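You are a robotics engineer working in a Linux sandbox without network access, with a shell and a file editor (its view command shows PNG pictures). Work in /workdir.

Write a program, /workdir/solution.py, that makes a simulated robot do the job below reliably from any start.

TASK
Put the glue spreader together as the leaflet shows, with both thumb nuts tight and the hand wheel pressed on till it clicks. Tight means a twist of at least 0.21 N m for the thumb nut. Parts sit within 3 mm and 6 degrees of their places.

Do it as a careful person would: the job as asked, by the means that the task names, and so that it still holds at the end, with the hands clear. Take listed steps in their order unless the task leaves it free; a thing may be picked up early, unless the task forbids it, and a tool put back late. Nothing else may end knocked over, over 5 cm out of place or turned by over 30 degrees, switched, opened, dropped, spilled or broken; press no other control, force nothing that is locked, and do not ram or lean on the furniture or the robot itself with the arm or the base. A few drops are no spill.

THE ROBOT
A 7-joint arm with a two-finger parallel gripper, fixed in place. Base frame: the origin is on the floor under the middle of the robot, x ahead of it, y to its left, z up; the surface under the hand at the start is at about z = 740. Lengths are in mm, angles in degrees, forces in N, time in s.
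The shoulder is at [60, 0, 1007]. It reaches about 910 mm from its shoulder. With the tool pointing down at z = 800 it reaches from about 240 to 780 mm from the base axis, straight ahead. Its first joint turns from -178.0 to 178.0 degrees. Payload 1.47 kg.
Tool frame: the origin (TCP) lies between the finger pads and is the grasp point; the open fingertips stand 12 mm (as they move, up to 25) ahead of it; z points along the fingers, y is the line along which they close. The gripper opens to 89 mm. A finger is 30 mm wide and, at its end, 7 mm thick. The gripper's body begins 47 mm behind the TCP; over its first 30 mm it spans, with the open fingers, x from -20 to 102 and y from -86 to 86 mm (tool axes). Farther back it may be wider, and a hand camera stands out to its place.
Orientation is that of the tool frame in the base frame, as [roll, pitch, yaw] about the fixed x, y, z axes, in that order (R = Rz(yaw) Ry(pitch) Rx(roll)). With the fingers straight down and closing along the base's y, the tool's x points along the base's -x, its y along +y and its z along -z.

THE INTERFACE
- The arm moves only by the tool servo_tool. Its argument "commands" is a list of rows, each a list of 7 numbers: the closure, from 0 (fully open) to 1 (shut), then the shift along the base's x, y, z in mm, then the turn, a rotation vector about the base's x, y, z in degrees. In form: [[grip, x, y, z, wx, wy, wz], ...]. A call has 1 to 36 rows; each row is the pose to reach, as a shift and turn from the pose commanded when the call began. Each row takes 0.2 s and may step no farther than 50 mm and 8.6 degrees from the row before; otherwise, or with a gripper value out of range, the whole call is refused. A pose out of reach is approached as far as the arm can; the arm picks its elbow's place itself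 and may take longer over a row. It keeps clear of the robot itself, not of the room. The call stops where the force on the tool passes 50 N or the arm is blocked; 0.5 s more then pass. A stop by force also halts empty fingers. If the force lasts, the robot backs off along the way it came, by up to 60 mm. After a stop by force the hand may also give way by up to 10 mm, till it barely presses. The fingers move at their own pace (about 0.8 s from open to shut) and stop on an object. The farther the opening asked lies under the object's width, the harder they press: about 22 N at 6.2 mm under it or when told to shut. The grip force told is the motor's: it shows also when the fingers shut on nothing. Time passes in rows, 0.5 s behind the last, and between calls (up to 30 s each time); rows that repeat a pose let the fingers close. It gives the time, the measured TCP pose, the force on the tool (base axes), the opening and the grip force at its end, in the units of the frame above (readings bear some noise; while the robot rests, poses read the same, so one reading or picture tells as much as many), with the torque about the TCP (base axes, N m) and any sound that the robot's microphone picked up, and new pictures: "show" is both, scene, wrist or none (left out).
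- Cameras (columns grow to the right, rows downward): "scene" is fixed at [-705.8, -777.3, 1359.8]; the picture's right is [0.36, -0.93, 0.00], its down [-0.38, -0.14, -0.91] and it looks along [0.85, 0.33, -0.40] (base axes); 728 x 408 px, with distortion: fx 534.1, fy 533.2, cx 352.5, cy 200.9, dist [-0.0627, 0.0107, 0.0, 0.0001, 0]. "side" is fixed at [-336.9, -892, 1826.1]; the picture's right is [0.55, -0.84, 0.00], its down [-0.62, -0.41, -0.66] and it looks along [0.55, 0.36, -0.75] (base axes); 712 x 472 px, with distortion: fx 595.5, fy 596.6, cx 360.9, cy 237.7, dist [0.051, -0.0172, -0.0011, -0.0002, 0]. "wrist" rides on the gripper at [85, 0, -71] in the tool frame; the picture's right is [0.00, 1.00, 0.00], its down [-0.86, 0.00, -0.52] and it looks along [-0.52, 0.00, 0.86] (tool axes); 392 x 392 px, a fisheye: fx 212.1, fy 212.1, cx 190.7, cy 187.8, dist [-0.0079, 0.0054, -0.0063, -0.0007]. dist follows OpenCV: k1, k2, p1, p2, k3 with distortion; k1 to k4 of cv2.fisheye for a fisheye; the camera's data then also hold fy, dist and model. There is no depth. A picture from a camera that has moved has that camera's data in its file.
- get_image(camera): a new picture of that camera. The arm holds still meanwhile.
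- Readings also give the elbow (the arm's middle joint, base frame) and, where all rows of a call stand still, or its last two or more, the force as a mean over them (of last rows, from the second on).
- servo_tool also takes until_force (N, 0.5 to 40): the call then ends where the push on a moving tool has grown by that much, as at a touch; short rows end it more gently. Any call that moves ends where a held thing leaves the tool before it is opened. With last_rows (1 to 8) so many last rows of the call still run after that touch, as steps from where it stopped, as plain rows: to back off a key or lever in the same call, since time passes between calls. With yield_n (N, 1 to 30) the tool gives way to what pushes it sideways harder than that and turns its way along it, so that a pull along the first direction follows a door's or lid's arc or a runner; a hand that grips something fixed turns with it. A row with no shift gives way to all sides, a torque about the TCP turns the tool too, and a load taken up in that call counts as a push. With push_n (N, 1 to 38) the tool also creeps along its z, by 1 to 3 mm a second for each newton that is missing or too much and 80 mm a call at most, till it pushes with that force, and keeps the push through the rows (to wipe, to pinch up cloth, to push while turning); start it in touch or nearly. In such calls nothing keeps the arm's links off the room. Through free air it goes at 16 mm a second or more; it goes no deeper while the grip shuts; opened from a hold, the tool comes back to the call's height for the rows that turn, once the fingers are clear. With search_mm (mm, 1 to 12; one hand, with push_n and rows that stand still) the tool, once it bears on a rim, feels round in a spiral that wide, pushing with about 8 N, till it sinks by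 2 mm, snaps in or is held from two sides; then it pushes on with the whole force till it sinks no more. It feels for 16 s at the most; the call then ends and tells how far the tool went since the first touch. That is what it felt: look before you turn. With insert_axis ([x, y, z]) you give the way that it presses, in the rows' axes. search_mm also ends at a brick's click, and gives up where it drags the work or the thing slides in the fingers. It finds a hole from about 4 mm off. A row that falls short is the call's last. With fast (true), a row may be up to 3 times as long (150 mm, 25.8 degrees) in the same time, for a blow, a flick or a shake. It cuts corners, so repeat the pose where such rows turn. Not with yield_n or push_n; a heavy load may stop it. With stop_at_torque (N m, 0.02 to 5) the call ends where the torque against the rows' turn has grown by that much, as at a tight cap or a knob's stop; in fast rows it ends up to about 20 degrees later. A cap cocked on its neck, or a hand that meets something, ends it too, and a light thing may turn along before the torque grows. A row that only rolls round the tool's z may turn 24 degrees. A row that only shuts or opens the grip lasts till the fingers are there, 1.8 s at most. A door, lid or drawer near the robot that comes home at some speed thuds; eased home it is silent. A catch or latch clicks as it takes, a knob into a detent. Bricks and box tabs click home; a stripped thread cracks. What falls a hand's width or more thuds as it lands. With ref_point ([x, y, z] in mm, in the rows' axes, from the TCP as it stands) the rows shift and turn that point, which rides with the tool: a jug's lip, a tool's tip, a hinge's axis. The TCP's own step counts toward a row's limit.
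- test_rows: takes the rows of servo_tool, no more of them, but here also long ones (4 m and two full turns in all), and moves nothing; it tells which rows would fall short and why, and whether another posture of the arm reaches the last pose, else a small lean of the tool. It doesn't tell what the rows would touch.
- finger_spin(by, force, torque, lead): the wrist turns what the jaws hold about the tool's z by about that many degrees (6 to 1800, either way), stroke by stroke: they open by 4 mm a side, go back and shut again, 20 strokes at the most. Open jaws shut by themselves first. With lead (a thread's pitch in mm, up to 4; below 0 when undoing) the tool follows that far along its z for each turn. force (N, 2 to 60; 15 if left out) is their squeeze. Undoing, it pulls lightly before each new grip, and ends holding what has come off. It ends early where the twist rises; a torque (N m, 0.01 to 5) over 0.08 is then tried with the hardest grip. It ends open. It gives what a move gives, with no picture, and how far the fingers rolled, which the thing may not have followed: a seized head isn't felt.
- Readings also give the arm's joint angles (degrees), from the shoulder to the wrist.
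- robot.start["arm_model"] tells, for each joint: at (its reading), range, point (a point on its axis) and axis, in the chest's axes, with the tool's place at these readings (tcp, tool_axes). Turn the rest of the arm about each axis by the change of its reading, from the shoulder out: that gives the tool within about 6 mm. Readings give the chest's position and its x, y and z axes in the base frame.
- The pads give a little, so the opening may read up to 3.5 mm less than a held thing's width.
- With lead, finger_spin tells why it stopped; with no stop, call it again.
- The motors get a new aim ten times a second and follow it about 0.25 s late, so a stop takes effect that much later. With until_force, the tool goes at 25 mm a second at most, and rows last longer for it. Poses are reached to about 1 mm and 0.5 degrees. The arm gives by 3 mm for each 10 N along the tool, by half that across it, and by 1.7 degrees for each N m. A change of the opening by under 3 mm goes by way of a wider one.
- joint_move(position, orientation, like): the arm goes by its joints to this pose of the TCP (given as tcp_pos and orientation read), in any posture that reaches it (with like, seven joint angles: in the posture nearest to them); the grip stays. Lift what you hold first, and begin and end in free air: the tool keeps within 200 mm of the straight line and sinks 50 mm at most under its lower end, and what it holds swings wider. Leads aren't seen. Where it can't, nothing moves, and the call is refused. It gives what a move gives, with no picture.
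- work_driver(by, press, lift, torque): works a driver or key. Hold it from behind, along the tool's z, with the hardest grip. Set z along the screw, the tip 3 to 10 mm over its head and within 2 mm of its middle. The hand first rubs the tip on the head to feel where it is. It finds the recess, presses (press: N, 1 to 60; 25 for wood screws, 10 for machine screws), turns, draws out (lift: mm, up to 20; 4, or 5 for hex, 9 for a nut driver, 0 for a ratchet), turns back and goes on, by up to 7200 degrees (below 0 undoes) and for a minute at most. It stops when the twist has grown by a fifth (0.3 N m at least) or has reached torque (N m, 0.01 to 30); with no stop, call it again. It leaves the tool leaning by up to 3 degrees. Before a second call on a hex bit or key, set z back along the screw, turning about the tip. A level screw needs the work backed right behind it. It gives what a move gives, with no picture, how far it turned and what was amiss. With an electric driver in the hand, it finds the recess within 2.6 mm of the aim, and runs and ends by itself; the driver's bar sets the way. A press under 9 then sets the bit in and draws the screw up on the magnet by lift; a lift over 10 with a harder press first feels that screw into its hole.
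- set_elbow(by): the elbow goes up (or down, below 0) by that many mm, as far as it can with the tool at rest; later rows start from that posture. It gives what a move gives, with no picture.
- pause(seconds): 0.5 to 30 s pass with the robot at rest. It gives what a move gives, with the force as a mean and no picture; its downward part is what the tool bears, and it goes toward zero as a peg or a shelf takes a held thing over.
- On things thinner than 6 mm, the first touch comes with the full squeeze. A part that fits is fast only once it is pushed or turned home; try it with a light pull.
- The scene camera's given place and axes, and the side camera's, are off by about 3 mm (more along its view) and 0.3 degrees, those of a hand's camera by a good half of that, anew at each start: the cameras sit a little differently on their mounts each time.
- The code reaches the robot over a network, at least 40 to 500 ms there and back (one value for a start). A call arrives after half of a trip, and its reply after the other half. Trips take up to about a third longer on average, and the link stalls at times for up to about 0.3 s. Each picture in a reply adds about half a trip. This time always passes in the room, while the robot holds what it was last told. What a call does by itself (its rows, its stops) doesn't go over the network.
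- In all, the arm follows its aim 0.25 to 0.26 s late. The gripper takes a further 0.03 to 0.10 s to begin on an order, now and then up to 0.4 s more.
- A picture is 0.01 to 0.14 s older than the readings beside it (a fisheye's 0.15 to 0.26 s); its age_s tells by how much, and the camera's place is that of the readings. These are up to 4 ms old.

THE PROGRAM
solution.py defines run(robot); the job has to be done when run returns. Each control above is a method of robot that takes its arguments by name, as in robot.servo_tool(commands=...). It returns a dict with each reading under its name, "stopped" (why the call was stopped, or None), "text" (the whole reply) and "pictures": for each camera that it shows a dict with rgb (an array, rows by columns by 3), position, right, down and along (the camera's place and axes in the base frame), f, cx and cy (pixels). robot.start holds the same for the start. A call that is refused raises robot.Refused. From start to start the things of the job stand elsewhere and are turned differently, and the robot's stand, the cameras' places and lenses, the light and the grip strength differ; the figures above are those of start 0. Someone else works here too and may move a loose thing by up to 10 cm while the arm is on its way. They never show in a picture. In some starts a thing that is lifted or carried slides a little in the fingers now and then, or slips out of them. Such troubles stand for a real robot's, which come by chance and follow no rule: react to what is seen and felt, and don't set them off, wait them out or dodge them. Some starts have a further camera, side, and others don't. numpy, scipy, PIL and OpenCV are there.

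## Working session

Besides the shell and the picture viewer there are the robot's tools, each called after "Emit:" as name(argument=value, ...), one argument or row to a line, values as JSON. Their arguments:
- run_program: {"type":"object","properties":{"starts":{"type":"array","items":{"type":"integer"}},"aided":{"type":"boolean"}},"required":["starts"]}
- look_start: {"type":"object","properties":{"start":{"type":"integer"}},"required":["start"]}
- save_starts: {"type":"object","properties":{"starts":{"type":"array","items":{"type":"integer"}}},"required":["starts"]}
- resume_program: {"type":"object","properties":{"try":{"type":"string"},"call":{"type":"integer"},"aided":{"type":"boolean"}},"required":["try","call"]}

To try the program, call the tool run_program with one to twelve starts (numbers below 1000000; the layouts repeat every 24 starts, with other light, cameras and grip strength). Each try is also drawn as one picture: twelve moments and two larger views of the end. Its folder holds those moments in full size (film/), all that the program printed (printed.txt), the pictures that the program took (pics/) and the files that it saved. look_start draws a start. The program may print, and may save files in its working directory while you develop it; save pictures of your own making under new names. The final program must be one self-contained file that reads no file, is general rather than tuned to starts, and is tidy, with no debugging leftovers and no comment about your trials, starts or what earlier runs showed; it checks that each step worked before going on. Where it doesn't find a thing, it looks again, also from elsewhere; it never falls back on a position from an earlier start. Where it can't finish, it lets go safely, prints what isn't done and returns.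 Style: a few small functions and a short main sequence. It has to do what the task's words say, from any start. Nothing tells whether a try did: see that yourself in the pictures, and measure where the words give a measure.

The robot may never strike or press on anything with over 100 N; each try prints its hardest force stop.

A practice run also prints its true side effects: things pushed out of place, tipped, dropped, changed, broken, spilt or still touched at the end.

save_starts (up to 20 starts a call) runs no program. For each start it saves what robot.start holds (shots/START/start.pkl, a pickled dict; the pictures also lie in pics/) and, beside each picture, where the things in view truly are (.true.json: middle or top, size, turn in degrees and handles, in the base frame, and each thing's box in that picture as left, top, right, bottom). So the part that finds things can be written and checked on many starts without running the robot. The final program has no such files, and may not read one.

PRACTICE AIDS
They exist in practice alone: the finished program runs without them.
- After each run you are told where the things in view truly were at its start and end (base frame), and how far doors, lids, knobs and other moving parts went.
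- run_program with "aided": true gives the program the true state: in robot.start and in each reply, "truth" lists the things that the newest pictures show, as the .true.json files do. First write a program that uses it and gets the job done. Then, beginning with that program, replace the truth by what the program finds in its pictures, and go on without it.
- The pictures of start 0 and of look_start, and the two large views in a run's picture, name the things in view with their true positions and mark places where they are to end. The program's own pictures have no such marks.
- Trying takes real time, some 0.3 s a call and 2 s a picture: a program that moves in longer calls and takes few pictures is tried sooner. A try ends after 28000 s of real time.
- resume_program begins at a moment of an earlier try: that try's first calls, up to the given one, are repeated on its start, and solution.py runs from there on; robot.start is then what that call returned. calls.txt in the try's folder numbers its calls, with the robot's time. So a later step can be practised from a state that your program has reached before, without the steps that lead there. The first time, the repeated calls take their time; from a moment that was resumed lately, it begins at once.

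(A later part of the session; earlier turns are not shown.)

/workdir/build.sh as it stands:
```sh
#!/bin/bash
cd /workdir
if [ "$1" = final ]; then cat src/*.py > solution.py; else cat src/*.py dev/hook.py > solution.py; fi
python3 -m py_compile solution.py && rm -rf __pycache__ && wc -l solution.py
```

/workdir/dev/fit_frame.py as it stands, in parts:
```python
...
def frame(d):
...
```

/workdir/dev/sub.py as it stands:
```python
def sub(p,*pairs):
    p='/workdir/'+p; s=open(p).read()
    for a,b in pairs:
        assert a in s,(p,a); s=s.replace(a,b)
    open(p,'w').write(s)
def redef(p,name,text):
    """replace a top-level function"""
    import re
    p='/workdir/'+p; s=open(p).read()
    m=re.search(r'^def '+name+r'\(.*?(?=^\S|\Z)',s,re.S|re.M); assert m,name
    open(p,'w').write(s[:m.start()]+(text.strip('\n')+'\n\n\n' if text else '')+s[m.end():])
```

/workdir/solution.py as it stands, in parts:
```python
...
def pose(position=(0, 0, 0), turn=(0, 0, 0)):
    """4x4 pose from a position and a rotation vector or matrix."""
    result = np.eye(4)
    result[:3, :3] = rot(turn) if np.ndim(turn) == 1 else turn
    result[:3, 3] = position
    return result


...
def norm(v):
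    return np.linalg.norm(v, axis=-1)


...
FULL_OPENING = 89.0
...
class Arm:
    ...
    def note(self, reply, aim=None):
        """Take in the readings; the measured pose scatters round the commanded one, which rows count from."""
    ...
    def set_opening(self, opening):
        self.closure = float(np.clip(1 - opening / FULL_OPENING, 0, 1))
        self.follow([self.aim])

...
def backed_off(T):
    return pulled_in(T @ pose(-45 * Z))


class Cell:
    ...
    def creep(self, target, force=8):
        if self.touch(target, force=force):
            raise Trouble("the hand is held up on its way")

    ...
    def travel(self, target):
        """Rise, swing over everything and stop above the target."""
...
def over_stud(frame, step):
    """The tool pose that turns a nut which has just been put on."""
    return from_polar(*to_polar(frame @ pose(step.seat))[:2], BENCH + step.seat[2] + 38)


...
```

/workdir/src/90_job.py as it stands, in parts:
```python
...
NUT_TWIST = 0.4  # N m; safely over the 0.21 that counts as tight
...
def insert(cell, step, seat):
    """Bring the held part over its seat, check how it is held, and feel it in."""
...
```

```bash
cd /workdir && cat src/75_survey.py src/80_hand.py
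```

```text
# ---------------------------------------------------------------- finding the things

GRID = np.dstack([*np.mgrid[-300:1200:10, -1200:1200:10], np.full((150, 240), BENCH)])
# viewpoints: azimuth from the frame's, radius, outward lean
SURVEY = [(-26, 430, 15), (-26, 560, 35), (4, 560, 35), (4, 430, 15), (34, 430, 15), (34, 560, 35)]
ELSEWHERE = [(60, 520, 25), (48, 400, 0), (19, 620, 5), (-11, 620, 5), (-40, 400, 0), (-55, 520, 25)]
LOOSE = [name for name in PARTS if name not in ("leaflet", "rack", "frame")]
LEVELS = (0, 15, 50, 85, 130)  # heights at which a part may lie, on the bench or on other things
FRAME_MATCH = 0.38  # least share of the frame's edges that must match
ANYHOW, IN_PLACE = np.full(6, 30.0), np.full(6, 1.5)


def map_bench(cell, views):
    """Learn the bench's colour, its outline, and how much bare room there is round each point."""
    tints = np.concatenate([view.tint[view.open] for view in views])
    cell.bench_tint = np.median(tints[(tints[:, 0] > 0.2) & (abs(tints[:, 1] + 0.95) < 0.55)], 0)
    votes = sum(cv2.remap(np.float32(view.open * (view.coloured("wood", cell.bench_tint) - 0.5)),
                          np.float32(view.project(GRID)), None, cv2.INTER_NEAREST) for view in views)
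    wood = cv2.medianBlur(np.uint8(votes > 0), 5)
    patches, _ = cv2.findContours(cv2.erode(wood, np.ones((5, 5))), cv2.RETR_EXTERNAL, cv2.CHAIN_APPROX_SIMPLE)
    columns, rows = cv2.convexHull(max(patches, key=cv2.contourArea))[:, 0].T
    cell.bench, cell.bare = np.float32(GRID[rows, columns, :2]), 10 * cv2.distanceTransform(wood, cv2.DIST_L2, 3)


def candidates(cell, name, views, rests, least, under=()):
    """Poses in which the views may show a part, the best first, as long as no known thing is there."""
    shape, reach = PARTS[name].shape, 200 if name == "leaflet" else 0
    allowed = lambda p: cell.on_bench(p, -reach) and 150 < norm((p - SHOULDER)[:2]) < 950 + reach
    masks, given = [cell.mask(view, name, *under) for view in views], []
    for score, T in search(views, masks, shape, rests, cell.covers(), allowed):
        middle = apply(T, shape.middle)
        taken = any(collide(shape, T, t.shape, t.pose, -4) or norm(middle - t.middle) < 12 for t in cell.things)
        if (score > least and not taken and cell.on_bench(T[:3, 3])
                and all(norm(middle - p) > shape.radius for p in given)):
            given.append(middle)
            yield T


def find(cell, name, views, rests, least=0.15):
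    if cell.lacks(name):
        for T in candidates(cell, name, views, rests, least):
            if cell.lacks(name):
                cell.things.append(Thing(name, T))


def spot_frame(cell):
    """Turn till a large green patch lies ahead; returns its azimuth."""
    start, views = to_polar(cell.arm.pose)[0], []
    ahead = list(np.clip(start + np.array([0, -35, 35, -70, 70]), -100, 100))
    while ahead and len(views) < 8:
        azimuth = ahead.pop(0)
        views.append(cell.look_from(at_rest(azimuth)))
        map_bench(cell, views)
        spots = [p for p in blobs(views[-1], cell.mask(views[-1], "frame"), BENCH + 50, 5000) if cell.on_bench(p, -30)]
        if spots:
            ahead.insert(0, bearing_of(spots[0] - SHOULDER))
            if abs(ahead[0] - azimuth) < 15:
                return ahead[0]
    raise Trouble("the frame is not to be seen")


def riders(cell, T):
    """The fitted parts' shapes and poses if the frame stands at this pose."""
    return [(t.shape, T @ inv(cell.frame.pose) @ t.pose) for t in cell.things if t.fitted]


def fit_frame(cell, views, starts):
    return best_of(fit(views, PARTS["frame"].shape, T, riders(cell, T), reaches=(9, 6, 4, 2)) for T in starts)


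def search_frame(cell, views):
    """Where the frame stands, roughly; the green outline alone does not tell which way round."""
    masks = [cell.mask(view, "frame", *cell.things) for view in views]
    for view, mask in zip(views, masks):
        mask.patches[(mask.patches == 0) & ~view.coloured("wood", cell.bench_tint)] = -1
    found = search(views, masks, PARTS["frame"].shape, resting("frame", 0 * X, range(0, 360, 12)), [], cell.on_bench)
    if not found:
        raise Trouble("the frame is not to be seen")
    shifts = [pose((x, y, 0)) for x in (0, 13, -13) for y in (0, 13, -13)]
    starts = [found[0][1] @ way @ shift for way in (pose(), pose(-38 * Y, 180 * Z)) for shift in shifts]
    return fit_frame(cell, views, starts)[0]


def locate_frame(cell, views):
    """Measure the frame from close by, and with it the camera's seat on the hand; returns the close views."""
    T, match = fit_frame(cell, views, [cell.frame.pose]) if cell.frame else (None, 0)
    if match < FRAME_MATCH:
        T = search_frame(cell, views)
    close = [cell.look_from(from_polar(*to_polar(T)[:2], CLEAR + 25, 0, 0, roll)) for roll in (130, 45, -45, -130)]
    T, mount = fit_mount(views + close, PARTS["frame"].shape, T, riders(cell, T))
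    if fit_frame(cell, close, [T])[1] < FRAME_MATCH:
        raise Trouble("the frame does not show clearly")
    if not cell.frame:
        cell.frame = Thing("frame", T)
    move_frame(cell, T)
    cell.mount, cell.things = mount, [cell.frame, *cell.others(cell.frame)]
    return close


def move_frame(cell, T):
    change = T @ inv(cell.frame.pose)
    for thing in [cell.frame, *(t for t in cell.things if t.fitted)]:
        thing.pose = change @ thing.pose


def find_rack(cell, views):
    """The red roller gives the rack's place; which way round it stands shows in the other roller."""
    rests = [shifted(T, 15 * Z) for T in resting("rubber roller", 0 * X, range(0, 180, 12))]
    for rubber in itertools.islice(candidates(cell, "rubber roller", views, rests, 0.15), 1):
        masks = [cell.mask(view, "grooved roller") for view in views]
        racks = [rubber @ twin @ inv(IN_RACK["rubber roller"]) for twin in HALF_TURNS]
        grooved = PARTS["grooved roller"].shape
        rack = max(racks, key=lambda T: agreement(views, masks, grooved, T @ IN_RACK["grooved roller"]))
        cell.things.append(Thing("rack", rack))
        for thing in [Thing(name, rack @ place) for name, place in IN_RACK.items() if cell.lacks(name)]:
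            score, thing.pose = cell.refit(thing, views)
            cell.things += [thing] * int(score > 0.1)


def close_views(cell, point):
    """Pictures of a point from four sides, as near as is safe."""
    azimuth, options = bearing_of(point - SHOULDER), []
    leans = itertools.product((-20, 0, 20), (0, 20, 45))
    for lean, roll, distance in itertools.product(leans, (0, 70, -70, 140, -140), (90, 140)):
        T = pose(point, from_polar(azimuth, 0, 0, *lean, roll)[:3, :3]) @ pose(-distance * Z)
        if strain(T) < np.inf and not forearm_blocked(T, cell.things):
            options.append((unit(apply(T, (85, 0, -71)) - point), strain(T) + distance / 10, T))
    views, sides = [], []
    while options and len(views) < 4:
        novelty = [min([angle_between(side, other) for other in sides], default=0) - cost for side, cost, _ in options]
        side, _, T = options.pop(np.argmax(novelty))
        way = trail(T, above(T), pulled_in(above(T), NEAR))
        if not blocked(hand_shape(round(cell.arm.width)), way, cell.things, 12):
            cell.travel(T)
            cell.creep(T)
            views.append(cell.look())
            sides.append(side)
    return views


def ways_to_lie(name, level):
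    return [[shifted(T, level * Z) for T in resting(name, turn, range(0, 360, 12))] for turn in PARTS[name].rests]


def supports(cell, level):
    return cell.named("frame") + cell.named("rack") if level else []


def inspect(cell, name, rough, level):
    """Settle from close by in which of several ways a part lies, and note it if it is there."""
    shape, covers = PARTS[name].shape, cell.covers()
    point = apply(rough, shape.middle)
    views = close_views(cell, point)
    masks, found = [cell.mask(view, name, *supports(cell, level)) for view in views], []
    for rests in ways_to_lie(name, level):
        for score, T in search(views, masks, shape, rests, covers, lambda p: norm(p - point) < shape.radius + 25)[:1]:
            tilted = climb(views, masks, shape, T, (X, Y, Z), (X, Y, Z))
            tilted, match = fit(views, shape, tilted, covers, ANYHOW, reaches=(7, 5, 3, 2, 1.5))
            found += [(T, score), (tilted, 0.85 * match * agreement(views, masks, shape, tilted))]
    proof = [(T, (score - 0.17) * sum(len(view.edges(shape, T, covers, 1.5)[0]) for view in views))
             for T, score in found if score > 0.19]
    if proof:
        cell.things.append(Thing(name, best_of(proof)[0]))
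        if on_peg(cell.things[-1]) and level == 15:
            cell.things = cell.others(*cell.named("rack")) + [Thing("rack", cell.things[-1].pose @ inv(IN_RACK[name]))]


def find_astray(cell, name, views, level):
    """Search for a part that may lie anyhow at about this height."""
    rests = sum(ways_to_lie(name, level), [])
    found = candidates(cell, name, views, rests, 0.08 if level else 0.04, supports(cell, level))
    for rough in itertools.islice(found, 3):
        inspect(cell, name, rough, level)
        if not cell.lacks(name):
            return


def find_in_frame(cell, step, views):
    """Look for a step's part in its seat and on the way there."""
    shape, frame = PARTS[step.name].shape, cell.frame.pose
    seats = [frame @ pose(step.seat + unit(step.entry) * short) for short in np.arange(0, norm(step.entry), 3)]
    T, match = best_of(fit(views, shape, seat, cell.covers(), IN_PLACE, reaches=(3, 2, 1.5)) for seat in seats)
    if match > 0.38:
        cell.things.append(Thing(step.name, T))
        cell.things[-1].fitted = norm((T - seats[0])[:3, 3]) < 3 and step.name not in ("thumb nut", "hand wheel")


def take_stock(cell, views, levels):
    """Find what is not known yet: as it was laid out, or else anyhow at these levels."""
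    facing = round(to_polar(cell.frame.pose)[0]) - 90
    find(cell, "leaflet", views, resting("leaflet", 0 * X, range(facing - 72, facing + 73, 12)), 0.1)
    if cell.lacks("rack"):
        find_rack(cell, views)
    for name in LOOSE:
        if not levels and name not in IN_RACK:
            find(cell, name, views, resting(name, 0 * X, (0, 18) if name == "thumb nut" else range(0, 180, 12)))
        for level in levels:
            if cell.lacks(name):
                find_astray(cell, name, views, level)


def survey(cell):
    """Look the bench over: measure the frame, forget what has gone from its place, and find it."""
    first = cell.frame is None
    azimuth = spot_frame(cell) if first else to_polar(cell.frame.pose)[0]
    usual, further = ([from_polar(azimuth + side, radius, 1020, 0, lean) for side, radius, lean in points]
                      for points in (SURVEY, ELSEWHERE))
    views = [cell.look_from(T) for T in usual]
    map_bench(cell, views)
    close = locate_frame(cell, views)
    for thing in [t for t in cell.things if t.name in LOOSE and not t.fitted]:
        score, thing.pose = cell.refit(thing, views)
        if score < 0.13:
            cell.things.remove(thing)
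    take_stock(cell, *((views, ()) if first else (views + close, LEVELS[:1])))
    for step in cell.steps_left()[:1]:
        if cell.lacks(step.name) and not first:
            find_in_frame(cell, step, close)
    if any(map(cell.lacks, PARTS)):
        take_stock(cell, views + close + [cell.look_from(T) for T in further if cell.on_bench(T[:3, 3], 110)], LEVELS)


# ---------------------------------------------------------------- handling

SLIDING = np.array([0.1, 0.5, 3, 0.05, 0.1, 0.05])  # how far a fit may move a held part: level, across the pads, up


def in_sight(view, thing):
    pixels = view.project(apply(thing.pose, thing.shape.corners))
    return np.mean(norm(pixels - view.centre) < 0.85 * view.focal[0]) > 0.7


def measure(cell, thing):
    """Make sure that a loose thing is where it was, and note its exact pose."""
    view = cell.look()
    if in_sight(view, thing):
        score, T = cell.refit(thing, [view])
        if score < 0.12:
            raise Trouble(f"the {thing.name} is not where it was")
        thing.pose = T


def measure_held(cell):
    """Note how far the part has slid down in the fingers; returns the view."""
    view, thing, tool = cell.look(), cell.held, cell.arm.pose
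    across = tool[:3, 1]
    level = unit(np.cross(across, Z))
    axes = np.c_[level, across, np.cross(level, across)]
    fits = [fit([view], thing.shape, shifted(thing.pose, -slide * axes[:, 2]), (), SLIDING, axes, (4, 2, 1.5))
            for slide in (0, -3, 4, 8, 12)]
    T, match = best_of([(fits[0][0], fits[0][1] + 0.03), *fits[1:]])
    if match < 0.2:
        raise Trouble(f"the {thing.name} has shifted in the fingers")
    thing.pose = shifted(T, across * (across @ (thing.pose - T)[:3, 3]))
    cell.grip = cell.grip._replace(tool=inv(thing.pose) @ tool)
    return view


def grasp(cell, thing, grip, twin):
    """Come down on a thing, looking twice on the way, and close the fingers."""
    arm, tool, cell.grip = cell.arm, twin @ grip.tool, grip
    cell.travel(backed_off(thing.pose @ tool))
    measure(cell, thing)
    arm.set_opening(grip.width + ROOM_TO_GRIP)
    cell.creep(backed_off(thing.pose @ tool))
    if thing is not cell.frame:
        measure(cell, thing)
    if not cell.touch(thing.pose @ tool):
        arm.set_opening(0)
    if arm.closure < 1 or not -4.5 < arm.width - grip.width < 3:
        cell.shunned.append(thing.pose @ tool)
        cell.things.remove(thing)
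        raise Trouble(f"the fingers did not get hold of the {thing.name}")


def pick(cell, thing, grip, station):
    twin = inv(thing.pose) @ station.pose
    grasp(cell, thing, grip, twin)
    miss = apply(inv(thing.pose @ twin @ grip.tool), cell.arm.pose[:3, 3])
    cell.held, cell.grip = thing, grip._replace(tool=grip.tool @ pose(miss * (X + Z)))
    cell.creep(shifted(cell.arm.aim, station.way), 20)


def let_go(cell):
    arm = cell.arm
    if cell.held:
        cell.held.pose, cell.held = arm.pose @ inv(cell.grip.tool), None
    arm.set_opening(max(arm.width, cell.grip.width + ROOM_TO_RELEASE if cell.grip else 0))


def release(cell):
    let_go(cell)
    cell.creep(backed_off(cell.arm.pose))


def set_down(cell, station=None):
    """Lower the held part onto the bench till it touches, and let go."""
    thing = cell.held
    if not station:
        found = plan(thing.name, [cell.grip], cell.others(thing), [parking(cell, thing)], cell.shunned)
        station = found and found[1]
    if station:
        target = station.pose @ cell.grip.tool
    else:
        target = from_polar(*to_polar(pose(next(free_spots(cell, thing), thing.middle)))[:2], BENCH + 25)
    cell.travel(target)
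    if not cell.touch(shifted(target, 15 * Z), force=5):
        cell.touch(shifted(target, -3 * Z), 1.3, 3)
    release(cell)
    if station and norm((thing.pose - station.pose)[:3, 3]) < 12:
        thing.pose = shifted(station.pose, station.way - LIFT)


def feel_in(cell, seat, slack, taps):
    """Push the held part toward its seat; where it catches, go the way it is pushed, or else try round about."""
    arm, outward, target = cell.arm, unit(seat.way), seat.pose @ cell.grip.tool
    across, idle = np.linalg.svd([outward])[2][1:], arm.force_at(arm.aim)
    left, least, tap, drift = norm(seat.way), np.inf, 0, np.zeros(2)
    offset = drift
    while tap < taps:
        beside = shifted(target, offset @ across)
        cell.check(arm.along([shifted(beside, outward * min(norm(seat.way), left + 2.5))], 25))
        cell.touch(beside, 1.3, 5)
        left = outward @ (arm.pose - target)[:3, 3]
        if left < slack:
            return True
        push = across @ (arm.force_at(shifted(arm.aim, -1.5 * outward)) - idle)
        tap, least, drift = (0, left, offset) if left < least - 3 else (tap + 1, least, drift)
        if norm(push) > 1.2:
            offset = drift = np.clip(offset + unit(push) * min(0.4 + 0.15 * norm(push), 1), -3, 3)
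        else:
            offset = drift + 0.5 * np.sqrt(tap) * heading(137.5 * tap)[:2]
    cell.creep(shifted(arm.aim, seat.way - outward * left), 20)
    return False


def get_clear(cell):
    """End whatever the hand was doing: it ends empty, high up and in the plain posture."""
    arm = cell.arm
    if cell.held and not cell.touch(cell.raised(arm.pose), force=20):
        with contextlib.suppress(Trouble):
            set_down(cell)
        if cell.held:
            cell.touch(shifted(arm.pose, Z * (BENCH - arm.pose[2, 3])), force=5)
    let_go(cell)
    if above(arm.pose)[2, 3] > arm.pose[2, 3] + 10:
        cell.touch(backed_off(arm.pose), force=12)
        cell.touch(above(arm.pose), force=12)
    cell.glide(above(arm.pose), pulled_in(above(arm.pose), NEAR))
    cell.unwind(arm.pose)
    arm.set_opening(FULL_OPENING)
```

```bash
cd /workdir && cat src/90_job.py; cat dev/hook.py; cat dev/end.py dev/sum.py
```

```text
# ---------------------------------------------------------------- the job

ATTEMPTS = 10
DRAW_LAG = 8  # how far the frame stays behind the hand that draws it
NUT_TWIST = 0.4  # N m; safely over the 0.21 that counts as tight


def over_stud(frame, step):
    """The tool pose that turns a nut which has just been put on."""
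    return from_polar(*to_polar(frame @ pose(step.seat))[:2], BENCH + step.seat[2] + 38)


def seats_are_free(cell, frame):
    """Whether the hand could do the steps that are left with the frame at this pose."""
    others, steps = cell.named("leaflet") + cell.named("rack") + [Thing("frame", frame)], cell.steps_left()
    fitted = [Thing(step.name, frame @ pose(step.seat)) for step in STEPS]
    return (all(strain(over_stud(frame, step)) < np.inf for step in steps if step.name == "thumb nut")
            and all(plan(STEPS[i].name, firm_grips(STEPS[i].name), others + fitted[:i], [seats(frame, STEPS[i])])
                    for i in reversed(range(len(STEPS) - len(steps), len(STEPS)))))


def plan_draw(cell):
    """The shortest move of the frame along its length that brings all seats within reach."""
    frame = cell.frame
    for shift in sorted(range(-200, 201, 20), key=abs):
        goal = frame.pose @ pose(shift * X)
        in_the_way = [t for t in cell.others(frame) if shift and not t.fitted
                      and blocked(frame.shape, pose(2 * Z) @ trail(frame.pose, goal), [t], 8)]
        if (all(t.name in LOOSE for t in in_the_way)
                and all(cell.on_bench(p) for p in apply(goal, frame.shape.corners[:4]))
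                and all(seats_are_free(cell, goal @ pose(s * (10 if shift else 3) * X)) for s in SIDES)):
            return shift, in_the_way
    return 0, []


def draw_frame(cell, shift):
    """Take the frame by its leading post and slide it over the bench."""
    frame, way = cell.frame, shift * cell.frame.pose[:3, 0]
    leading = [grip for grip in PARTS["frame"].grips if grip.tool[0, 3] * shift > 0]
    for grip in sorted(leading, key=lambda g: g.cost + strain(frame.pose @ g.tool)):
        ends = [Thing("frame", T) for T in (frame.pose, shifted(frame.pose, way))]
        if all(strain(end.pose @ grip.tool) < np.inf
               and hand_gets_to(end.pose @ grip.tool, grip.width + ROOM_TO_GRIP, end, cell.others(frame))
               for end in ends):
            grasp(cell, frame, grip, pose())
            cell.check(cell.arm.along([shifted(cell.arm.pose, way)], 4))
            cell.check(cell.arm.along([cell.arm.pose], 4))
            move_frame(cell, ends[1].pose)
            return release(cell)
    raise Trouble("there is no way to take hold of the frame")


def make_room(cell):
    """Where the frame stands too far off or too near, clear its way and draw it."""
    for _ in range(3):
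        shift, in_the_way = plan_draw(cell)
        if not shift:
            return
        reserved = [Thing("frame", cell.frame.pose @ pose(share * shift * X)) for share in (0.5, 1)]
        for thing in in_the_way:
            park(cell, thing, reserved)
        draw_frame(cell, shift + DRAW_LAG * np.sign(shift))
        survey(cell)


def park(cell, thing, reserved=()):
    """Move a part to a handy spot, turning it upright as far as one grip can."""
    sides = pick_ups(thing), parking(cell, thing, reserved)
    found = plan(thing.name, PARTS[thing.name].grips, cell.others(thing), sides, cell.shunned)
    if not found:
        cell.shunned = []
        cell.things.remove(thing)
        raise Trouble(f"there is no way to take hold of the {thing.name}")
    toppled = thing.pose[2, 2] < 0.9
    pick(cell, thing, *found[:2])
    set_down(cell, found[2])
    if toppled:
        cell.things.remove(thing)
        inspect(cell, thing.name, thing.pose, 0)


def fetch(cell, step):
    """Take up the part for a step in a grip that suits its seat, by way of the bench if need be."""
    for shunned in [cell.shunned] * 2 + [()] * 3:
        loose = [thing for thing in cell.named(step.name) if not thing.fitted]
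        if not loose:
            raise Trouble(f"the {step.name} is not to be seen")
        thing = min(loose, key=lambda t: norm(t.middle - SHOULDER))
        sides = pick_ups(thing), seats(cell.frame.pose, step)
        found = plan(step.name, firm_grips(step.name), cell.others(thing), sides, shunned)
        if found:
            pick(cell, thing, *found[:2])
            return found[2]
        park(cell, thing)
    raise Trouble(f"there is no good grip for the {step.name}")


def check_frame(cell, view):
    frame = cell.frame
    T, match = best_of(fit([view], frame.shape, frame.pose @ pose(x * X), cell.covers(frame), reaches=(7, 4, 2))
                       for x in (0, 10, -10))
    if in_sight(view, frame) and (match < 0.25 or norm((T - frame.pose)[:3, 3]) > 4.5):
        raise Trouble("the frame is not where it was")


def insert(cell, step, seat):
    """Bring the held part over its seat, check how it is held, and feel it in."""
    hover = shifted(seat.pose, seat.way)
    for taps in (5, 12, 20):
        cell.travel(hover @ cell.grip.tool)
        check_frame(cell, measure_held(cell))
        if not cell.touch(hover @ cell.grip.tool, force=6) and feel_in(cell, seat, step.slack, taps):
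            return
        if cell.arm.stopped == OUT_OF_REACH:
            cell.unwind(hover)
    raise Trouble(f"the {step.name} does not go in")


def tighten(cell, step):
    """Spin the nut down its stud till the twist is there."""
    arm, target = cell.arm, over_stud(cell.frame.pose, step)
    arm.set_opening(42)
    cell.travel(target)
    cell.creep(target)
    for _ in range(6):
        stopped = arm.note(arm.robot.finger_spin(by=1080, force=15, torque=NUT_TWIST, lead=1.25))
        if stopped:
            break
    arm.closure = 1 - arm.width / FULL_OPENING
    cell.creep(backed_off(arm.pose))
    if "rose to the torque" not in stopped:
        raise Trouble(f"the thumb nut did not get tight: {stopped}")


def press_on(cell, seat):
    """Push the wheel along the shaft, a little at a time, till it clicks."""
    arm, inward = cell.arm, -unit(seat.way)
    target = arm.aim
    for _ in range(20):
        if "snap" in arm.reply["text"]:
            return
        if -inward @ arm.reply["contact_force"] > 28:
            break
        target = shifted(target, 1.2 * inward)
        cell.check(arm.follow([target]))
    cell.creep(shifted(arm.pose, seat.way), 20)
    raise Trouble("the hand wheel did not click")


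def check_seat(cell, thing):
    T, match = fit([cell.look()], thing.shape, thing.pose, cell.covers(), IN_PLACE, reaches=(3, 2, 1.5))
    if match < 0.3 or norm((T - thing.pose)[:3, 3]) > 3:
        raise Trouble(f"the {thing.name} is not to be seen in its seat")


def put_in(cell, step):
    seat = fetch(cell, step)
    thing = cell.held
    insert(cell, step, seat)
    if step.name == "hand wheel":
        press_on(cell, seat)
        thing.fitted = True
    release(cell)
    thing.pose = shifted(seat.pose, seat.way - cell.frame.pose[:3, :3] @ step.entry)
    return thing


def do_step(cell, step):
    """Fit one part. It counts as fitted once it has clicked, or is seen in its seat."""
    seat = cell.frame.pose @ pose(step.seat)
    on_stud = [nut for nut in cell.named("thumb nut") if step.name == nut.name and norm((nut.pose - seat)[:2, 3]) < 3]
    thing = on_stud[0] if on_stud else put_in(cell, step)
    if not thing.fitted:
        cell.things.remove(thing)
        if step.name == "thumb nut":
            tighten(cell, step)
            thing.pose = seat
        check_seat(cell, thing)
        thing.fitted = True
        cell.things.append(thing)


def run(robot):
    cell, setbacks = Cell(robot), 0
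    while setbacks < ATTEMPTS + 2:
        try:
            get_clear(cell)
            if setbacks >= ATTEMPTS or not cell.steps_left():
                break
            survey(cell)
            make_room(cell)
            for step in cell.steps_left():
                do_step(cell, step)
                setbacks, cell.shunned = 0, []
        except (Trouble, robot.Refused) as trouble:
            print(f"Setback: {trouble}.")
            setbacks += 1
    left = ", ".join(step.name for step in cell.steps_left())
    print(f"Not done: {left}." if left else "The glue spreader is put together.")


# ======== development hook (not part of the final program)
import pickle as _pk, time as _tm, traceback as _tb
np.set_printoptions(suppress=True,precision=2,linewidth=200)
_LOG=open(globals().get('_LOGNAME','log.txt'),'w',buffering=1); _TAPE=[]
def dbg(*a): print(*a,file=_LOG)
def _pack(r):
    r=dict(r); r['pictures']={k:{**p,'rgb':cv2.imencode('.png',p['rgb'])[1]} for k,p in (r.get('pictures') or {}).items()}; return r
class _Rec:
    def __init__(s,r): s.r=r; s.start=r.start; s.Refused=r.Refused; _TAPE.append(('start',{},_pack(r.start)))
    def __getattr__(s,n):
        def f(**k):
            try: r=getattr(s.r,n)(**k)
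            except s.Refused as e: dbg('   REFUSED',n,e); raise
            _TAPE.append((n,k,_pack(r)))
            if n=='test_rows':
                if 'fall short' in r['text']: dbg('   TEST',r['text'][:200])
            elif n!='get_image':
                o={a:b for a,b in k.items() if a not in('commands','position','orientation','like')}
                extra=[l for l in r['text'].split('\n') if l.split(':')[0] not in('t','tcp_pos','orientation','contact_force','ft_torque','width','grip_force','joint angles','elbow','chest position','chest axes') and not l.startswith('joints allow')]; extra+=[np.round(r['joint angles']).astype(int).tolist()]*(n=='joint_move' or max(abs(r['joint angles'][j]) for j in (2,4))>90); extra=[l if not isinstance(l,str) else l.replace('the force on the tool changed by as much as was asked; the commanded pose now lies on the row\'s line, as far along as the tool got','TOUCH') for l in extra]
                c=k.get('commands')
                dbg(f"   #{len(_TAPE)-1} t={r['t']:.0f} {n[:5]}",(f"{len(c)}r g{c[-1][0]:.2f} d{np.round(c[-1][1:4],1).tolist()}" if c else ''),o or '','->',r['tcp_pos'],'F',r['contact_force'],'w',r['width'],*extra)
            else: dbg(f"   #{len(_TAPE)-1} picture")
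            return r
        return f
_fit=fit
def _who(n=2):
    f=__import__('sys')._getframe(n)
    return f.f_code.co_name
def fit(views,shape,T,*a,**k):
    U,m=_fit(views,shape,T,*a,**k)
    who=_who()
    if who not in('search','measure_held','refit','<genexpr>'):
        D=inv(T)@U; n=[n for n,p in PARTS.items() if p.shape is shape]
        dbg(f'  fit[{who}]',n,'match %.2f'%m,'moved',D[:3,3],rot_vector(D[:3,:3]),'at',U[:3,3],'%.1f'%bearing_of(U[:3,0]))
    elif who=='measure_held': _HELD.append(m)
    return U,m
_HELD=[]
_refit=Cell.refit
def _rf(cell,thing,views):
    sc,U=_refit(cell,thing,views); D=inv(thing.pose)@U
    dbg(f'  refit {thing.name} score {sc:.2f} moved',D[:3,3],'%.1f'%rot_vector(D[:3,:3])[2],'at',U[:3,3]); return sc,U
Cell.refit=_rf
_mh=measure_held
def measure_held(cell):
    old=cell.grip.tool; _HELD.clear()
    try: return _mh(cell)
    finally:
        D=inv(cell.grip.tool)@old; P=inv(cell.grip.tool)[:3,3]-inv(old)[:3,3]
        dbg('  held',cell.held.name,'match0 %.2f best %.2f(%d)'%(_HELD[0],max(_HELD),np.argmax(_HELD)),'shift',P,'turn',rot_vector(D[:3,:3]))
def _wrap(name,after=None):
    g=globals().get(name)
    if g is None: return
    def f(*a,**k):
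        t=_tm.process_time(); dbg('>>',name,*[x.name if isinstance(x,(Thing,Step)) else x for x in a[1:] if isinstance(x,(Thing,Step,str,int,float))])
        try: r=g(*a,**k)
        except Trouble as e:
            if not hasattr(e,'seen'): e.seen=1; dbg('!! TROUBLE',e)
            raise
        if after: after(r,*a)
        if _tm.process_time()-t>8: dbg('<<',name,'%.1fs'%(_tm.process_time()-t))
        return r
    globals()[name]=f
_plan=plan
def plan(name,*a):
    r=_plan(name,*a)
    if _who() not in('<genexpr>','insert'):
        if r: dbg('  plan[%s] tool'%_who(),r[0].tool[:3,3],'z',r[0].tool[:3,2],'w',r[0].width,'c%.1f'%r[0].cost,*[to_polar(s.pose@r[0].tool).round() for s in r[1:]])
        else: dbg('  no plan[%s]'%_who())
    return r
def _stock(r,cell,*a):
    dbg('  mount',cell.mount[:3,3],rot_vector(cell.mount[:3,:3]))
    for t in cell.things: dbg('  ',t.name,'FITTED'*t.fitted,t.middle.round(1),round(bearing_of(t.pose[:3,0]),1),'tilt %.0f'%angle_between(Z,t.pose[:3,2]))
_wrap('survey',_stock); _wrap('inspect',lambda r,c,n,*a: dbg('  inspected nothing') if c.lacks(n) else dbg('  inspected',c.named(n)[-1].pose[:3,3],'tilt %.0f'%angle_between(Z,c.named(n)[-1].pose[:3,2])))
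for _n in('do_step','pick','feel_in','release','tighten','press_on','park','get_clear','draw_frame','set_down','insert','find_astray','make_room','find_in_frame'): _wrap(_n)
_run=run
def run(robot):
    try: _run(_Rec(robot))
    except Exception: 
        dbg(_tb.format_exc()); print(_tb.format_exc()[-500:])
    finally: _pk.dump(_TAPE,open(globals().get('_TAPENAME','tape.pkl'),'wb'))
"""check pasted 'truly, at the end' lines: distance of each part from its seat in the frame's axes"""
import sys,re,numpy as np
SEAT={'glue pan':[(0,0,29)],'brass bearing':[(90.3,0,49),(-90.3,0,49)],'tall bearing':[(90.3,0,83),(-90.3,0,83)],'grooved roller':[(12,0,58)],
'rubber roller':[(0,0,108)],'top bridge':[(0,0,130.5)],'thumb nut':[(90.3,25,154),(-90.3,-25,154)],'hand wheel':[(128,0,58)]}
def check(items):
    f=[i for i in items if i[0]=='spreader frame'][0]; a=np.radians(f[2]); R=np.array([[np.cos(a),-np.sin(a),0],[np.sin(a),np.cos(a),0],[0,0,1]])
    o=np.array(f[1])-R@(0,-19,79); out=[]
    for n,p,y in items:
        if n in SEAT: out.append((n,min(np.linalg.norm(R.T@(np.array(p)-o)-s) for s in SEAT[n])))
    return out
for l in sys.stdin:
    it=[(m[0].strip(),eval(m[1]),float(m[2])) for m in re.findall(r'([a-z ]+) middle (\[.*?\]), turned (\S+) deg',l)]
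    if it: c=check(it); print(len(c),'max %.1f'%max(d for _,d in c),*['%s %.1f'%(n[:6],d) for n,d in c if d>2])
import sys,re,glob
for d in sorted(sum((glob.glob(f'/workdir/runs/{a}*') for a in sys.argv[1:]),[])):
    try: L=open(d+'/log.txt').read().split('\n')
    except FileNotFoundError: print(d,'no log'); continue
    out=[]; taps=0
    for l in L:
        if l.startswith('>> do_step'): out.append('| '+l[11:15])
        elif l.startswith('>> feel_in'): out.append(0)
        elif "'until_force': 5}" in l and out and isinstance(out[-1],int) and 'TOUCH' in l: out[-1]+=1
        elif l.startswith('!! '): out.append('\n    !!'+l[10:70])
        elif re.match('>> (park|set_down|draw_frame|inspect|find_astray)',l): out.append(l[3:].split()[0])
        elif 'inspected' in l: out.append('t'+l.split()[-1])
        elif 'fit[check_seat' in l:
            m=re.search(r'match (\S+) moved \[(.*?)\]',l); out.append('(%s %.1f)'%(m[1][1:],sum(float(x)**2 for x in m[2].split())**.5))
        elif l.startswith('  held'):
            m=re.search(r'shift \[(.*?)\] turn \[(.*?)\]',l); s=[float(x) for x in m[1].split()]; t=[float(x) for x in m[2].split()]
            if max(map(abs,s))>1 or max(map(abs,t))>1.5: out.append('<x%.1f z%.1f r%.0f>'%(s[0],s[2],t[1]))
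        elif 'heard' in l: out.append('*'+l.split('heard: ')[1].split()[0])
        elif 'fingers rolled' in l and 'stopped' in l: out.append('T' if 'rose to' in l else 'NOT-TIGHT')
        elif l.startswith(('   TEST','   REFUSED')): out.append(l.split()[0])
        elif 'Error' in l: out.append('\n'+l)
    print(d.split('/')[-1],*out)
```

```bash
cd /workdir && tail -60 solution.py; ls runs | tail -22; cat dev/nuts.py
```

```text
        D=inv(cell.grip.tool)@old; P=inv(cell.grip.tool)[:3,3]-inv(old)[:3,3]
        dbg('  held',cell.held.name,'match0 %.2f best %.2f(%d)'%(_HELD[0],max(_HELD),np.argmax(_HELD)),'shift',P,'turn',rot_vector(D[:3,:3]))
def _wrap(name,after=None):
    g=globals().get(name)
    if g is None: return
    def f(*a,**k):
        t=_tm.process_time(); dbg('>>',name,*[x.name if isinstance(x,(Thing,Step)) else x for x in a[1:] if isinstance(x,(Thing,Step,str,int,float))])
        try: r=g(*a,**k)
        except Trouble as e:
            if not hasattr(e,'seen'): e.seen=1; dbg('!! TROUBLE',e)
            raise
        if after: after(r,*a)
        if _tm.process_time()-t>8: dbg('<<',name,'%.1fs'%(_tm.process_time()-t))
        return r
    globals()[name]=f
_plan=plan
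def plan(name,*a):
    r=_plan(name,*a)
    if _who() not in('<genexpr>','insert'):
        if r: dbg('  plan[%s] tool'%_who(),r[0].tool[:3,3],'z',r[0].tool[:3,2],'w',r[0].width,'c%.1f'%r[0].cost,*[to_polar(s.pose@r[0].tool).round() for s in r[1:]])
        else: dbg('  no plan[%s]'%_who())
    return r
def _stock(r,cell,*a):
    dbg('  mount',cell.mount[:3,3],rot_vector(cell.mount[:3,:3]))
    for t in cell.things: dbg('  ',t.name,'FITTED'*t.fitted,t.middle.round(1),round(bearing_of(t.pose[:3,0]),1),'tilt %.0f'%angle_between(Z,t.pose[:3,2]))
_wrap('survey',_stock); _wrap('inspect',lambda r,c,n,*a: dbg('  inspected nothing') if c.lacks(n) else dbg('  inspected',c.named(n)[-1].pose[:3,3],'tilt %.0f'%angle_between(Z,c.named(n)[-1].pose[:3,2])))
for _n in('do_step','pick','feel_in','release','tighten','press_on','park','get_clear','draw_frame','set_down','insert','find_astray','make_room','find_in_frame'): _wrap(_n)
_run=run
def run(robot):
    try: _run(_Rec(robot))
    except Exception: 
        dbg(_tb.format_exc()); print(_tb.format_exc()[-500:])
    finally: _pk.dump(_TAPE,open(globals().get('_TAPENAME','tape.pkl'),'wb'))

_CELLS=[]; _init=Cell.__init__
def _i(s,r): _init(s,r); _CELLS.append(s)
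Cell.__init__=_i
_run0=_run
def _run(robot):
    _run0(robot); cell=_CELLS[0]; arm=cell.arm
    if cell.steps_left(): return
    def nut(p): return min(((norm(np.array(t['centre'][:2])-p[:2]), t['yaw']) for t in robot.get_image(camera="wrist")['truth'] if 'nut' in t['name']))[1]
    def twist(T):
        out=[]
        for _ in range(8):
            arm.follow([T]); out.append(arm.reply['ft_torque'][2])
        return np.mean(out)
    for step in STEPS[8:10]:
        target = shifted(over_stud(cell.frame.pose, step), -6*Z)
        y = nut(target[:3,3]); b = bearing_of(target[:3,1]); target = turned(target, Z*((y-b+18)%36-18))
        arm.set_opening(42); cell.travel(target); cell.creep(target); zero=twist(arm.aim); y0=nut(target[:3,3])
        arm.set_opening(0); T=arm.aim; out=[]
        for k in range(0,10):
            t=twist(turned(T,-Z*1.5*k))-zero; d=(nut(target[:3,3])-y0+180)%360-180
            out.append('%.2f:%d'%(t,d))
            if abs(d)>=3: break
        print('twist:nut turn',*out)
        arm.set_opening(44)
        cell.creep(backed_off(arm.pose))
    get_clear(cell)
028_start140
029_start134
030_start38
031_start38
032_start14
032_start86
033_start86
034_start144
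034_start146
034_start147
034_start148
034_start149
034_start150
034_start151
034_start152
034_start153
034_start154
034_start155
034_start158
035_start146
035_start154
035_start158
import sys,glob,re,pickle,numpy as np
for d in sorted(sum((glob.glob(f'/workdir/runs/{a}*') for a in sys.argv[1:]),[])):
    try: L=open(d+'/log.txt').read().split('\n')
    except FileNotFoundError: continue
    tape=pickle.load(open(d+'/tape.pkl','rb'))
    def nut(i,p):
        for j in range(i,i+1):
            c=[t for t in tape[j][2].get('truth') or [] if 'nut' in t['name'] and np.linalg.norm(np.array(t['centre'][:2])-p[:2])<25]
            if c: return '%d/%d'%(c[0]['centre'][2],c[0]['tilt'])
        return '-'
    for i,l in enumerate(L):
        if l.startswith('  held thumb'): held=re.search(r'shift \[(.*?)\]',l)[1].split()[2]
        if l.startswith('>> feel_in 9.5'):
            out=[]
            for m in L[i+1:]:
                if m.startswith(('>>','!!')): break
                if "'until_force': 5" in m:
                    k=int(re.search(r'#(\d+)',m)[1]); r=tape[k][2]; p=np.array(r['tcp_pos'])
                    end=tape[k-1][2]['tcp_pos'][2]+tape[k][1]['commands'][-1][3]; F=r['contact_force']
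                    out.append('[L%.1f s%.1f z%.1f %s]'%(p[2]-end,np.hypot(*F[:2]),F[2],nut(k,p)))
            print(d.split('/')[-1][:3],d.split('start')[-1],'h',held,*out,m[3:10],'up%.1f'%(tape[k+1][2]['tcp_pos'][2]-p[2]),nut(k+1,p))
```

```bash
cd /workdir && grep -h "finge" runs/034_start1[45]*/log.txt | head -12 | cut -c1-420; cat runs/035_start154/printed.txt | head -60
```

```text
!! TROUBLE the fingers did not get hold of the thumb nut
   #261 t=739 finge  {'by': 1080, 'force': 15, 'torque': 0.4, 'lead': 1.25} -> [400.0, -484.4, 921.6] F [-0.2, -0.5, -0.3] w 44.6 mean force: [0.09, 0.05, -0.09] fingers rolled: 1080.0 strokes: 7
   #262 t=800 finge  {'by': 1080, 'force': 15, 'torque': 0.4, 'lead': 1.25} -> [399.5, -483.8, 919.3] F [-0.4, -0.2, 0.6] w 44.6 mean force: [0.1, 0.19, -0.2] fingers rolled: 900.0 strokes: 6
   #263 t=834 finge  {'by': 1080, 'force': 15, 'torque': 0.4, 'lead': 1.25} -> [399.8, -484.6, 918.9] F [-0.8, -0.3, 0.0] w 44.6 mean force: [-0.08, -0.31, 0.0] fingers rolled: 222.0 strokes: 4 stopped: the twist at the wrist rose to the torque asked for
   #288 t=947 finge  {'by': 1080, 'force': 15, 'torque': 0.4, 'lead': 1.25} -> [491.3, -321.6, 920.4] F [1.0, 0.2, -0.1] w 42.9 mean force: [0.03, 0.11, -0.04] fingers rolled: 1080.0 strokes: 7
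   #289 t=1007 finge  {'by': 1080, 'force': 15, 'torque': 0.4, 'lead': 1.25} -> [491.8, -321.8, 918.1] F [-0.2, 0.6, -0.1] w 42.0 mean force: [0.09, 0.09, -0.18] fingers rolled: 890.0 strokes: 6
   #290 t=1041 finge  {'by': 1080, 'force': 15, 'torque': 0.4, 'lead': 1.25} -> [492.0, -321.9, 917.2] F [-0.9, -0.1, 0.9] w 42.0 mean force: [0.12, 0.0, -0.1] fingers rolled: 223.0 strokes: 4 stopped: the twist at the wrist rose to the torque asked for
   #216 t=617 finge  {'by': 1080, 'force': 15, 'torque': 0.4, 'lead': 1.25} -> [474.2, -283.9, 918.7] F [-0.7, -0.4, 0.4] w 42.1 mean force: [-0.13, 0.04, -0.29] fingers rolled: 1060.0 strokes: 7
   #217 t=678 finge  {'by': 1080, 'force': 15, 'torque': 0.4, 'lead': 1.25} -> [473.9, -284.1, 916.0] F [-0.2, 0.3, -0.3] w 42.1 mean force: [-0.01, 0.04, -0.15] fingers rolled: 900.0 strokes: 6
   #218 t=712 finge  {'by': 1080, 'force': 15, 'torque': 0.4, 'lead': 1.25} -> [474.7, -284.4, 915.5] F [0.6, 0.1, 0.5] w 42.1 mean force: [0.15, 0.03, -0.04] fingers rolled: 222.0 strokes: 4 stopped: the twist at the wrist rose to the torque asked for
   #244 t=822 finge  {'by': 1080, 'force': 15, 'torque': 0.4, 'lead': 1.25} -> [655.5, -235.8, 920.1] F [0.3, 0.9, 0.4] w 42.1 mean force: [0.01, -0.04, 0.08] fingers rolled: 1070.0 strokes: 7
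   #245 t=881 finge  {'by': 1080, 'force': 15, 'torque': 0.4, 'lead': 1.25} -> [654.9, -235.6, 918.8] F [0.0, -0.4, -0.3] w 42.1 mean force: [-0.16, -0.04, -0.02] fingers rolled: 900.0 strokes: 6
Setback: the pan slipped out of the fingers.
Setback: the thumb nut slipped out of the fingers.
The glue spreader is put together.
twist:nut turn 0.17:0 0.22:-1 0.26:-1 0.28:-2 0.30:-2 0.24:-3
twist:nut turn 0.09:0 0.19:-1 0.15:-1 0.21:-2 0.16:-2 0.00:-2 0.11:-2 0.14:-2 0.05:-2 0.03:-2
```

```bash
cd /workdir && ./build.sh && cat >> solution.py <<'EOF'

_N=[0]
def tighten(cell, step):
    arm, target = cell.arm, over_stud(cell.frame.pose, step)
    arm.set_opening(42); cell.travel(target); cell.creep(target)
    def nut():
        p=arm.pose[:3,3]
        t=min(((norm(np.array(t['centre'][:2])-p[:2]), t['yaw'], t['centre'][2]) for t in arm.robot.get_image(camera="wrist")['truth'] if 'nut' in t['name']))
        return t[1]
    ladder=[(0.1,0.15,0.21,0.25,0.3,0.35,0.4,0.45,0.5,0.6,0.7),(0.4,0.21,0.25,0.3,0.4,0.4,0.5,0.5,0.6)][_N[0]%2]; _N[0]+=1
    out=[]; y0=None
    for tq in ladder:
        for _ in range(6):
            r=arm.robot.finger_spin(by=1080 if y0 is None else 90, force=15, torque=tq, lead=1.25); stopped=arm.note(r)
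            if stopped or y0 is not None: break
        y=nut(); y0=y if y0 is None else y0
        out.append('%.2f:%d(%s,%s%s)'%(tq,(y0-y+90)%360-90,r.get('fingers rolled'),'T' if 'rose to' in stopped else stopped[:50],' HEARD' if 'heard' in r['text'] else ''))
    print(*out)
    arm.closure = 1 - arm.width / FULL_OPENING
    cell.creep(backed_off(arm.pose))
EOF
python3 -m py_compile solution.py; rm -rf __pycache__
```

```text
1604 solution.py
```

Emit:
run_program(
  starts=[158,153],
  aided=true,
)

```text
start 158: the program ran to its end; ended at 1254 s after 331 calls; force stops 0; side effects: none; picture: runs/036_start158/film.png
truly, at the start (base frame, mm): spreader frame middle [529.0, 84.0, 819.0], turned 99.0 degrees; glue pan middle [721.0, -9.0, 756.0], turned -6.0 degrees; brass bearing middle [553.0, 267.0, 749.0], turned 141.0 degrees; tall bearing middle [335.0, 228.0, 765.0], turned -95.0 degrees; brass bearing middle [393.0, 80.0, 749.0], turned 26.0 degrees; tall bearing middle [800.0, 215.0, 765.0], turned -166.0 degrees; grooved roller middle [514.0, -288.0, 779.0], turned -154.0 degrees; rubber roller middle [580.0, -242.0, 779.0], turned -154.0 degrees; top bridge middle [618.0, 430.0, 755.0], turned -8.0 degrees; thumb nut middle [464.0, 512.0, 748.0], turned 31.0 degrees; thumb nut middle [699.0, 271.0, 748.0], turned 36.0 degrees; hand wheel middle [656.0, -205.0, 787.0], turned 133.0 degrees
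truly, at the end (base frame, mm): spreader frame middle [529.0, 84.0, 819.0], turned 99.0 degrees; glue pan middle [509.0, 80.0, 769.0], turned -81.0 degrees; brass bearing middle [525.0, -9.0, 789.0], turned 99.0 degrees; tall bearing middle [496.0, 169.0, 823.0], turned -81.0 degrees; brass bearing middle [496.0, 169.0, 789.0], turned 99.0 degrees; tall bearing middle [525.0, -9.0, 823.0], turned -81.0 degrees; grooved roller middle [509.0, 91.0, 798.0], turned 9.0 degrees; rubber roller middle [510.0, 80.0, 848.0], turned 9.0 degrees; top bridge middle [510.0, 80.0, 870.0], turned 100.0 degrees; thumb nut middle [471.0, 165.0, 894.0], turned -48.0 degrees; thumb nut middle [549.0, -4.0, 894.0], turned -3.0 degrees; hand wheel middle [490.0, 207.0, 798.0], turned -171.0 degrees
0.10:0(209.0,T) 0.15:7(2.0,T) 0.21:15(2.0,T) 0.25:17(1.0,T) 0.30:22(1.0,T) 0.35:28(1.0,T) 0.40:30(1.0,T) 0.45:31(90.0,) 0.50:32(90.0,) 0.60:32(90.0,) 0.70:32(90.0,)
0.40:0(222.0,T) 0.21:3(1.0,T) 0.25:3(0.0,T) 0.30:4(1.0,T) 0.40:4(1.0,T) 0.40:5(90.0,) 0.50:5(1.0,T) 0.50:6(90.0,) 0.60:6(90.0,)
The glue spreader is put together.

start 153: the program ran to its end; ended at 1347 s after 309 calls; force stops 0; side effects: none; picture: runs/036_start153/film.png
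truly, at the start (base frame, mm): spreader frame middle [544.0, -18.0, 819.0], turned -92.0 degrees; glue pan middle [729.0, -92.0, 756.0], turned 152.0 degrees; brass bearing middle [288.0, 103.0, 749.0], turned -48.0 degrees; tall bearing middle [337.0, 312.0, 765.0], turned -49.0 degrees; brass bearing middle [653.0, 168.0, 749.0], turned -83.0 degrees; tall bearing middle [366.0, 109.0, 765.0], turned 61.0 degrees; grooved roller middle [365.0, -352.0, 779.0], turned -158.0 degrees; rubber roller middle [434.0, -310.0, 779.0], turned -158.0 degrees; top bridge middle [677.0, 382.0, 755.0], turned 156.0 degrees; thumb nut middle [716.0, 207.0, 748.0], turned -113.0 degrees; thumb nut middle [407.0, 172.0, 748.0], turned -144.0 degrees; hand wheel middle [512.0, -278.0, 787.0], turned 130.0 degrees
truly, at the end (base frame, mm): spreader frame middle [544.0, -18.0, 819.0], turned -92.0 degrees; glue pan middle [563.0, -18.0, 769.0], turned -92.0 degrees; brass bearing middle [559.0, -109.0, 789.0], turned -92.0 degrees; tall bearing middle [566.0, 72.0, 823.0], turned -92.0 degrees; brass bearing middle [566.0, 72.0, 789.0], turned -92.0 degrees; tall bearing middle [559.0, -109.0, 823.0], turned 88.0 degrees; grooved roller middle [562.0, -29.0, 798.0], turned 178.0 degrees; rubber roller middle [563.0, -18.0, 848.0], turned 178.0 degrees; top bridge middle [562.0, -19.0, 870.0], turned 88.0 degrees; thumb nut middle [541.0, 72.0, 894.0], turned -163.0 degrees; thumb nut middle [584.0, -110.0, 894.0], turned 164.0 degrees; hand wheel middle [557.0, -146.0, 798.0], turned -2.0 degrees; draining rack middle [438.0, -309.0, 771.0], turned -68.0 degrees
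0.10:0(183.0,T) 0.15:3(1.0,T) 0.21:5(1.0,T) 0.25:10(1.0,T) 0.30:11(1.0,T) 0.35:19(1.0,T) 0.40:22(1.0,T) 0.45:25(1.0,T) 0.50:26(90.0,) 0.60:27(90.0,) 0.70:27(90.0,)
0.40:0(247.0,T) 0.21:1(0.0,T) 0.25:2(1.0,T) 0.30:4(1.0,T) 0.40:6(90.0,) 0.40:6(1.0,T) 0.50:7(90.0,) 0.50:7(90.0,) 0.60:7(90.0,)
The glue spreader is put together.
```

```bash
cd /workdir && cp -r src old/src_v5 && python3 - <<'EOF'
import sys; sys.path.insert(0,'dev')
from sub import sub
sub('src/90_job.py',
 ("NUT_TWIST = 0.4  # N m; safely over the 0.21 that counts as tight",
  "NUT_TWISTS = (0.4, 0.4, 0.4, 0.33, 0.3, 0.3)  # N m; 0.21 counts as tight, and a weak grip may slip short of 0.4"),
 ("""    for _ in range(6):
        stopped = arm.note(arm.robot.finger_spin(by=1080, force=15, torque=NUT_TWIST, lead=1.25))""",
  """    for twist in NUT_TWISTS:
        stopped = arm.note(arm.robot.finger_spin(by=1080, force=15, torque=twist, lead=1.25))"""))
EOF
grep -n "NUT_TWIST" src/*.py; ./build.sh; tail -3 solution.py
```

```text
src/90_job.py:5:NUT_TWISTS = (0.4, 0.4, 0.4, 0.33, 0.3, 0.3)  # N m; 0.21 counts as tight, and a weak grip may slip short of 0.4
src/90_job.py:125:    for twist in NUT_TWISTS:
1604 solution.py
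    except Exception: 
        dbg(_tb.format_exc()); print(_tb.format_exc()[-500:])
    finally: _pk.dump(_TAPE,open(globals().get('_TAPENAME','tape.pkl'),'wb'))
```

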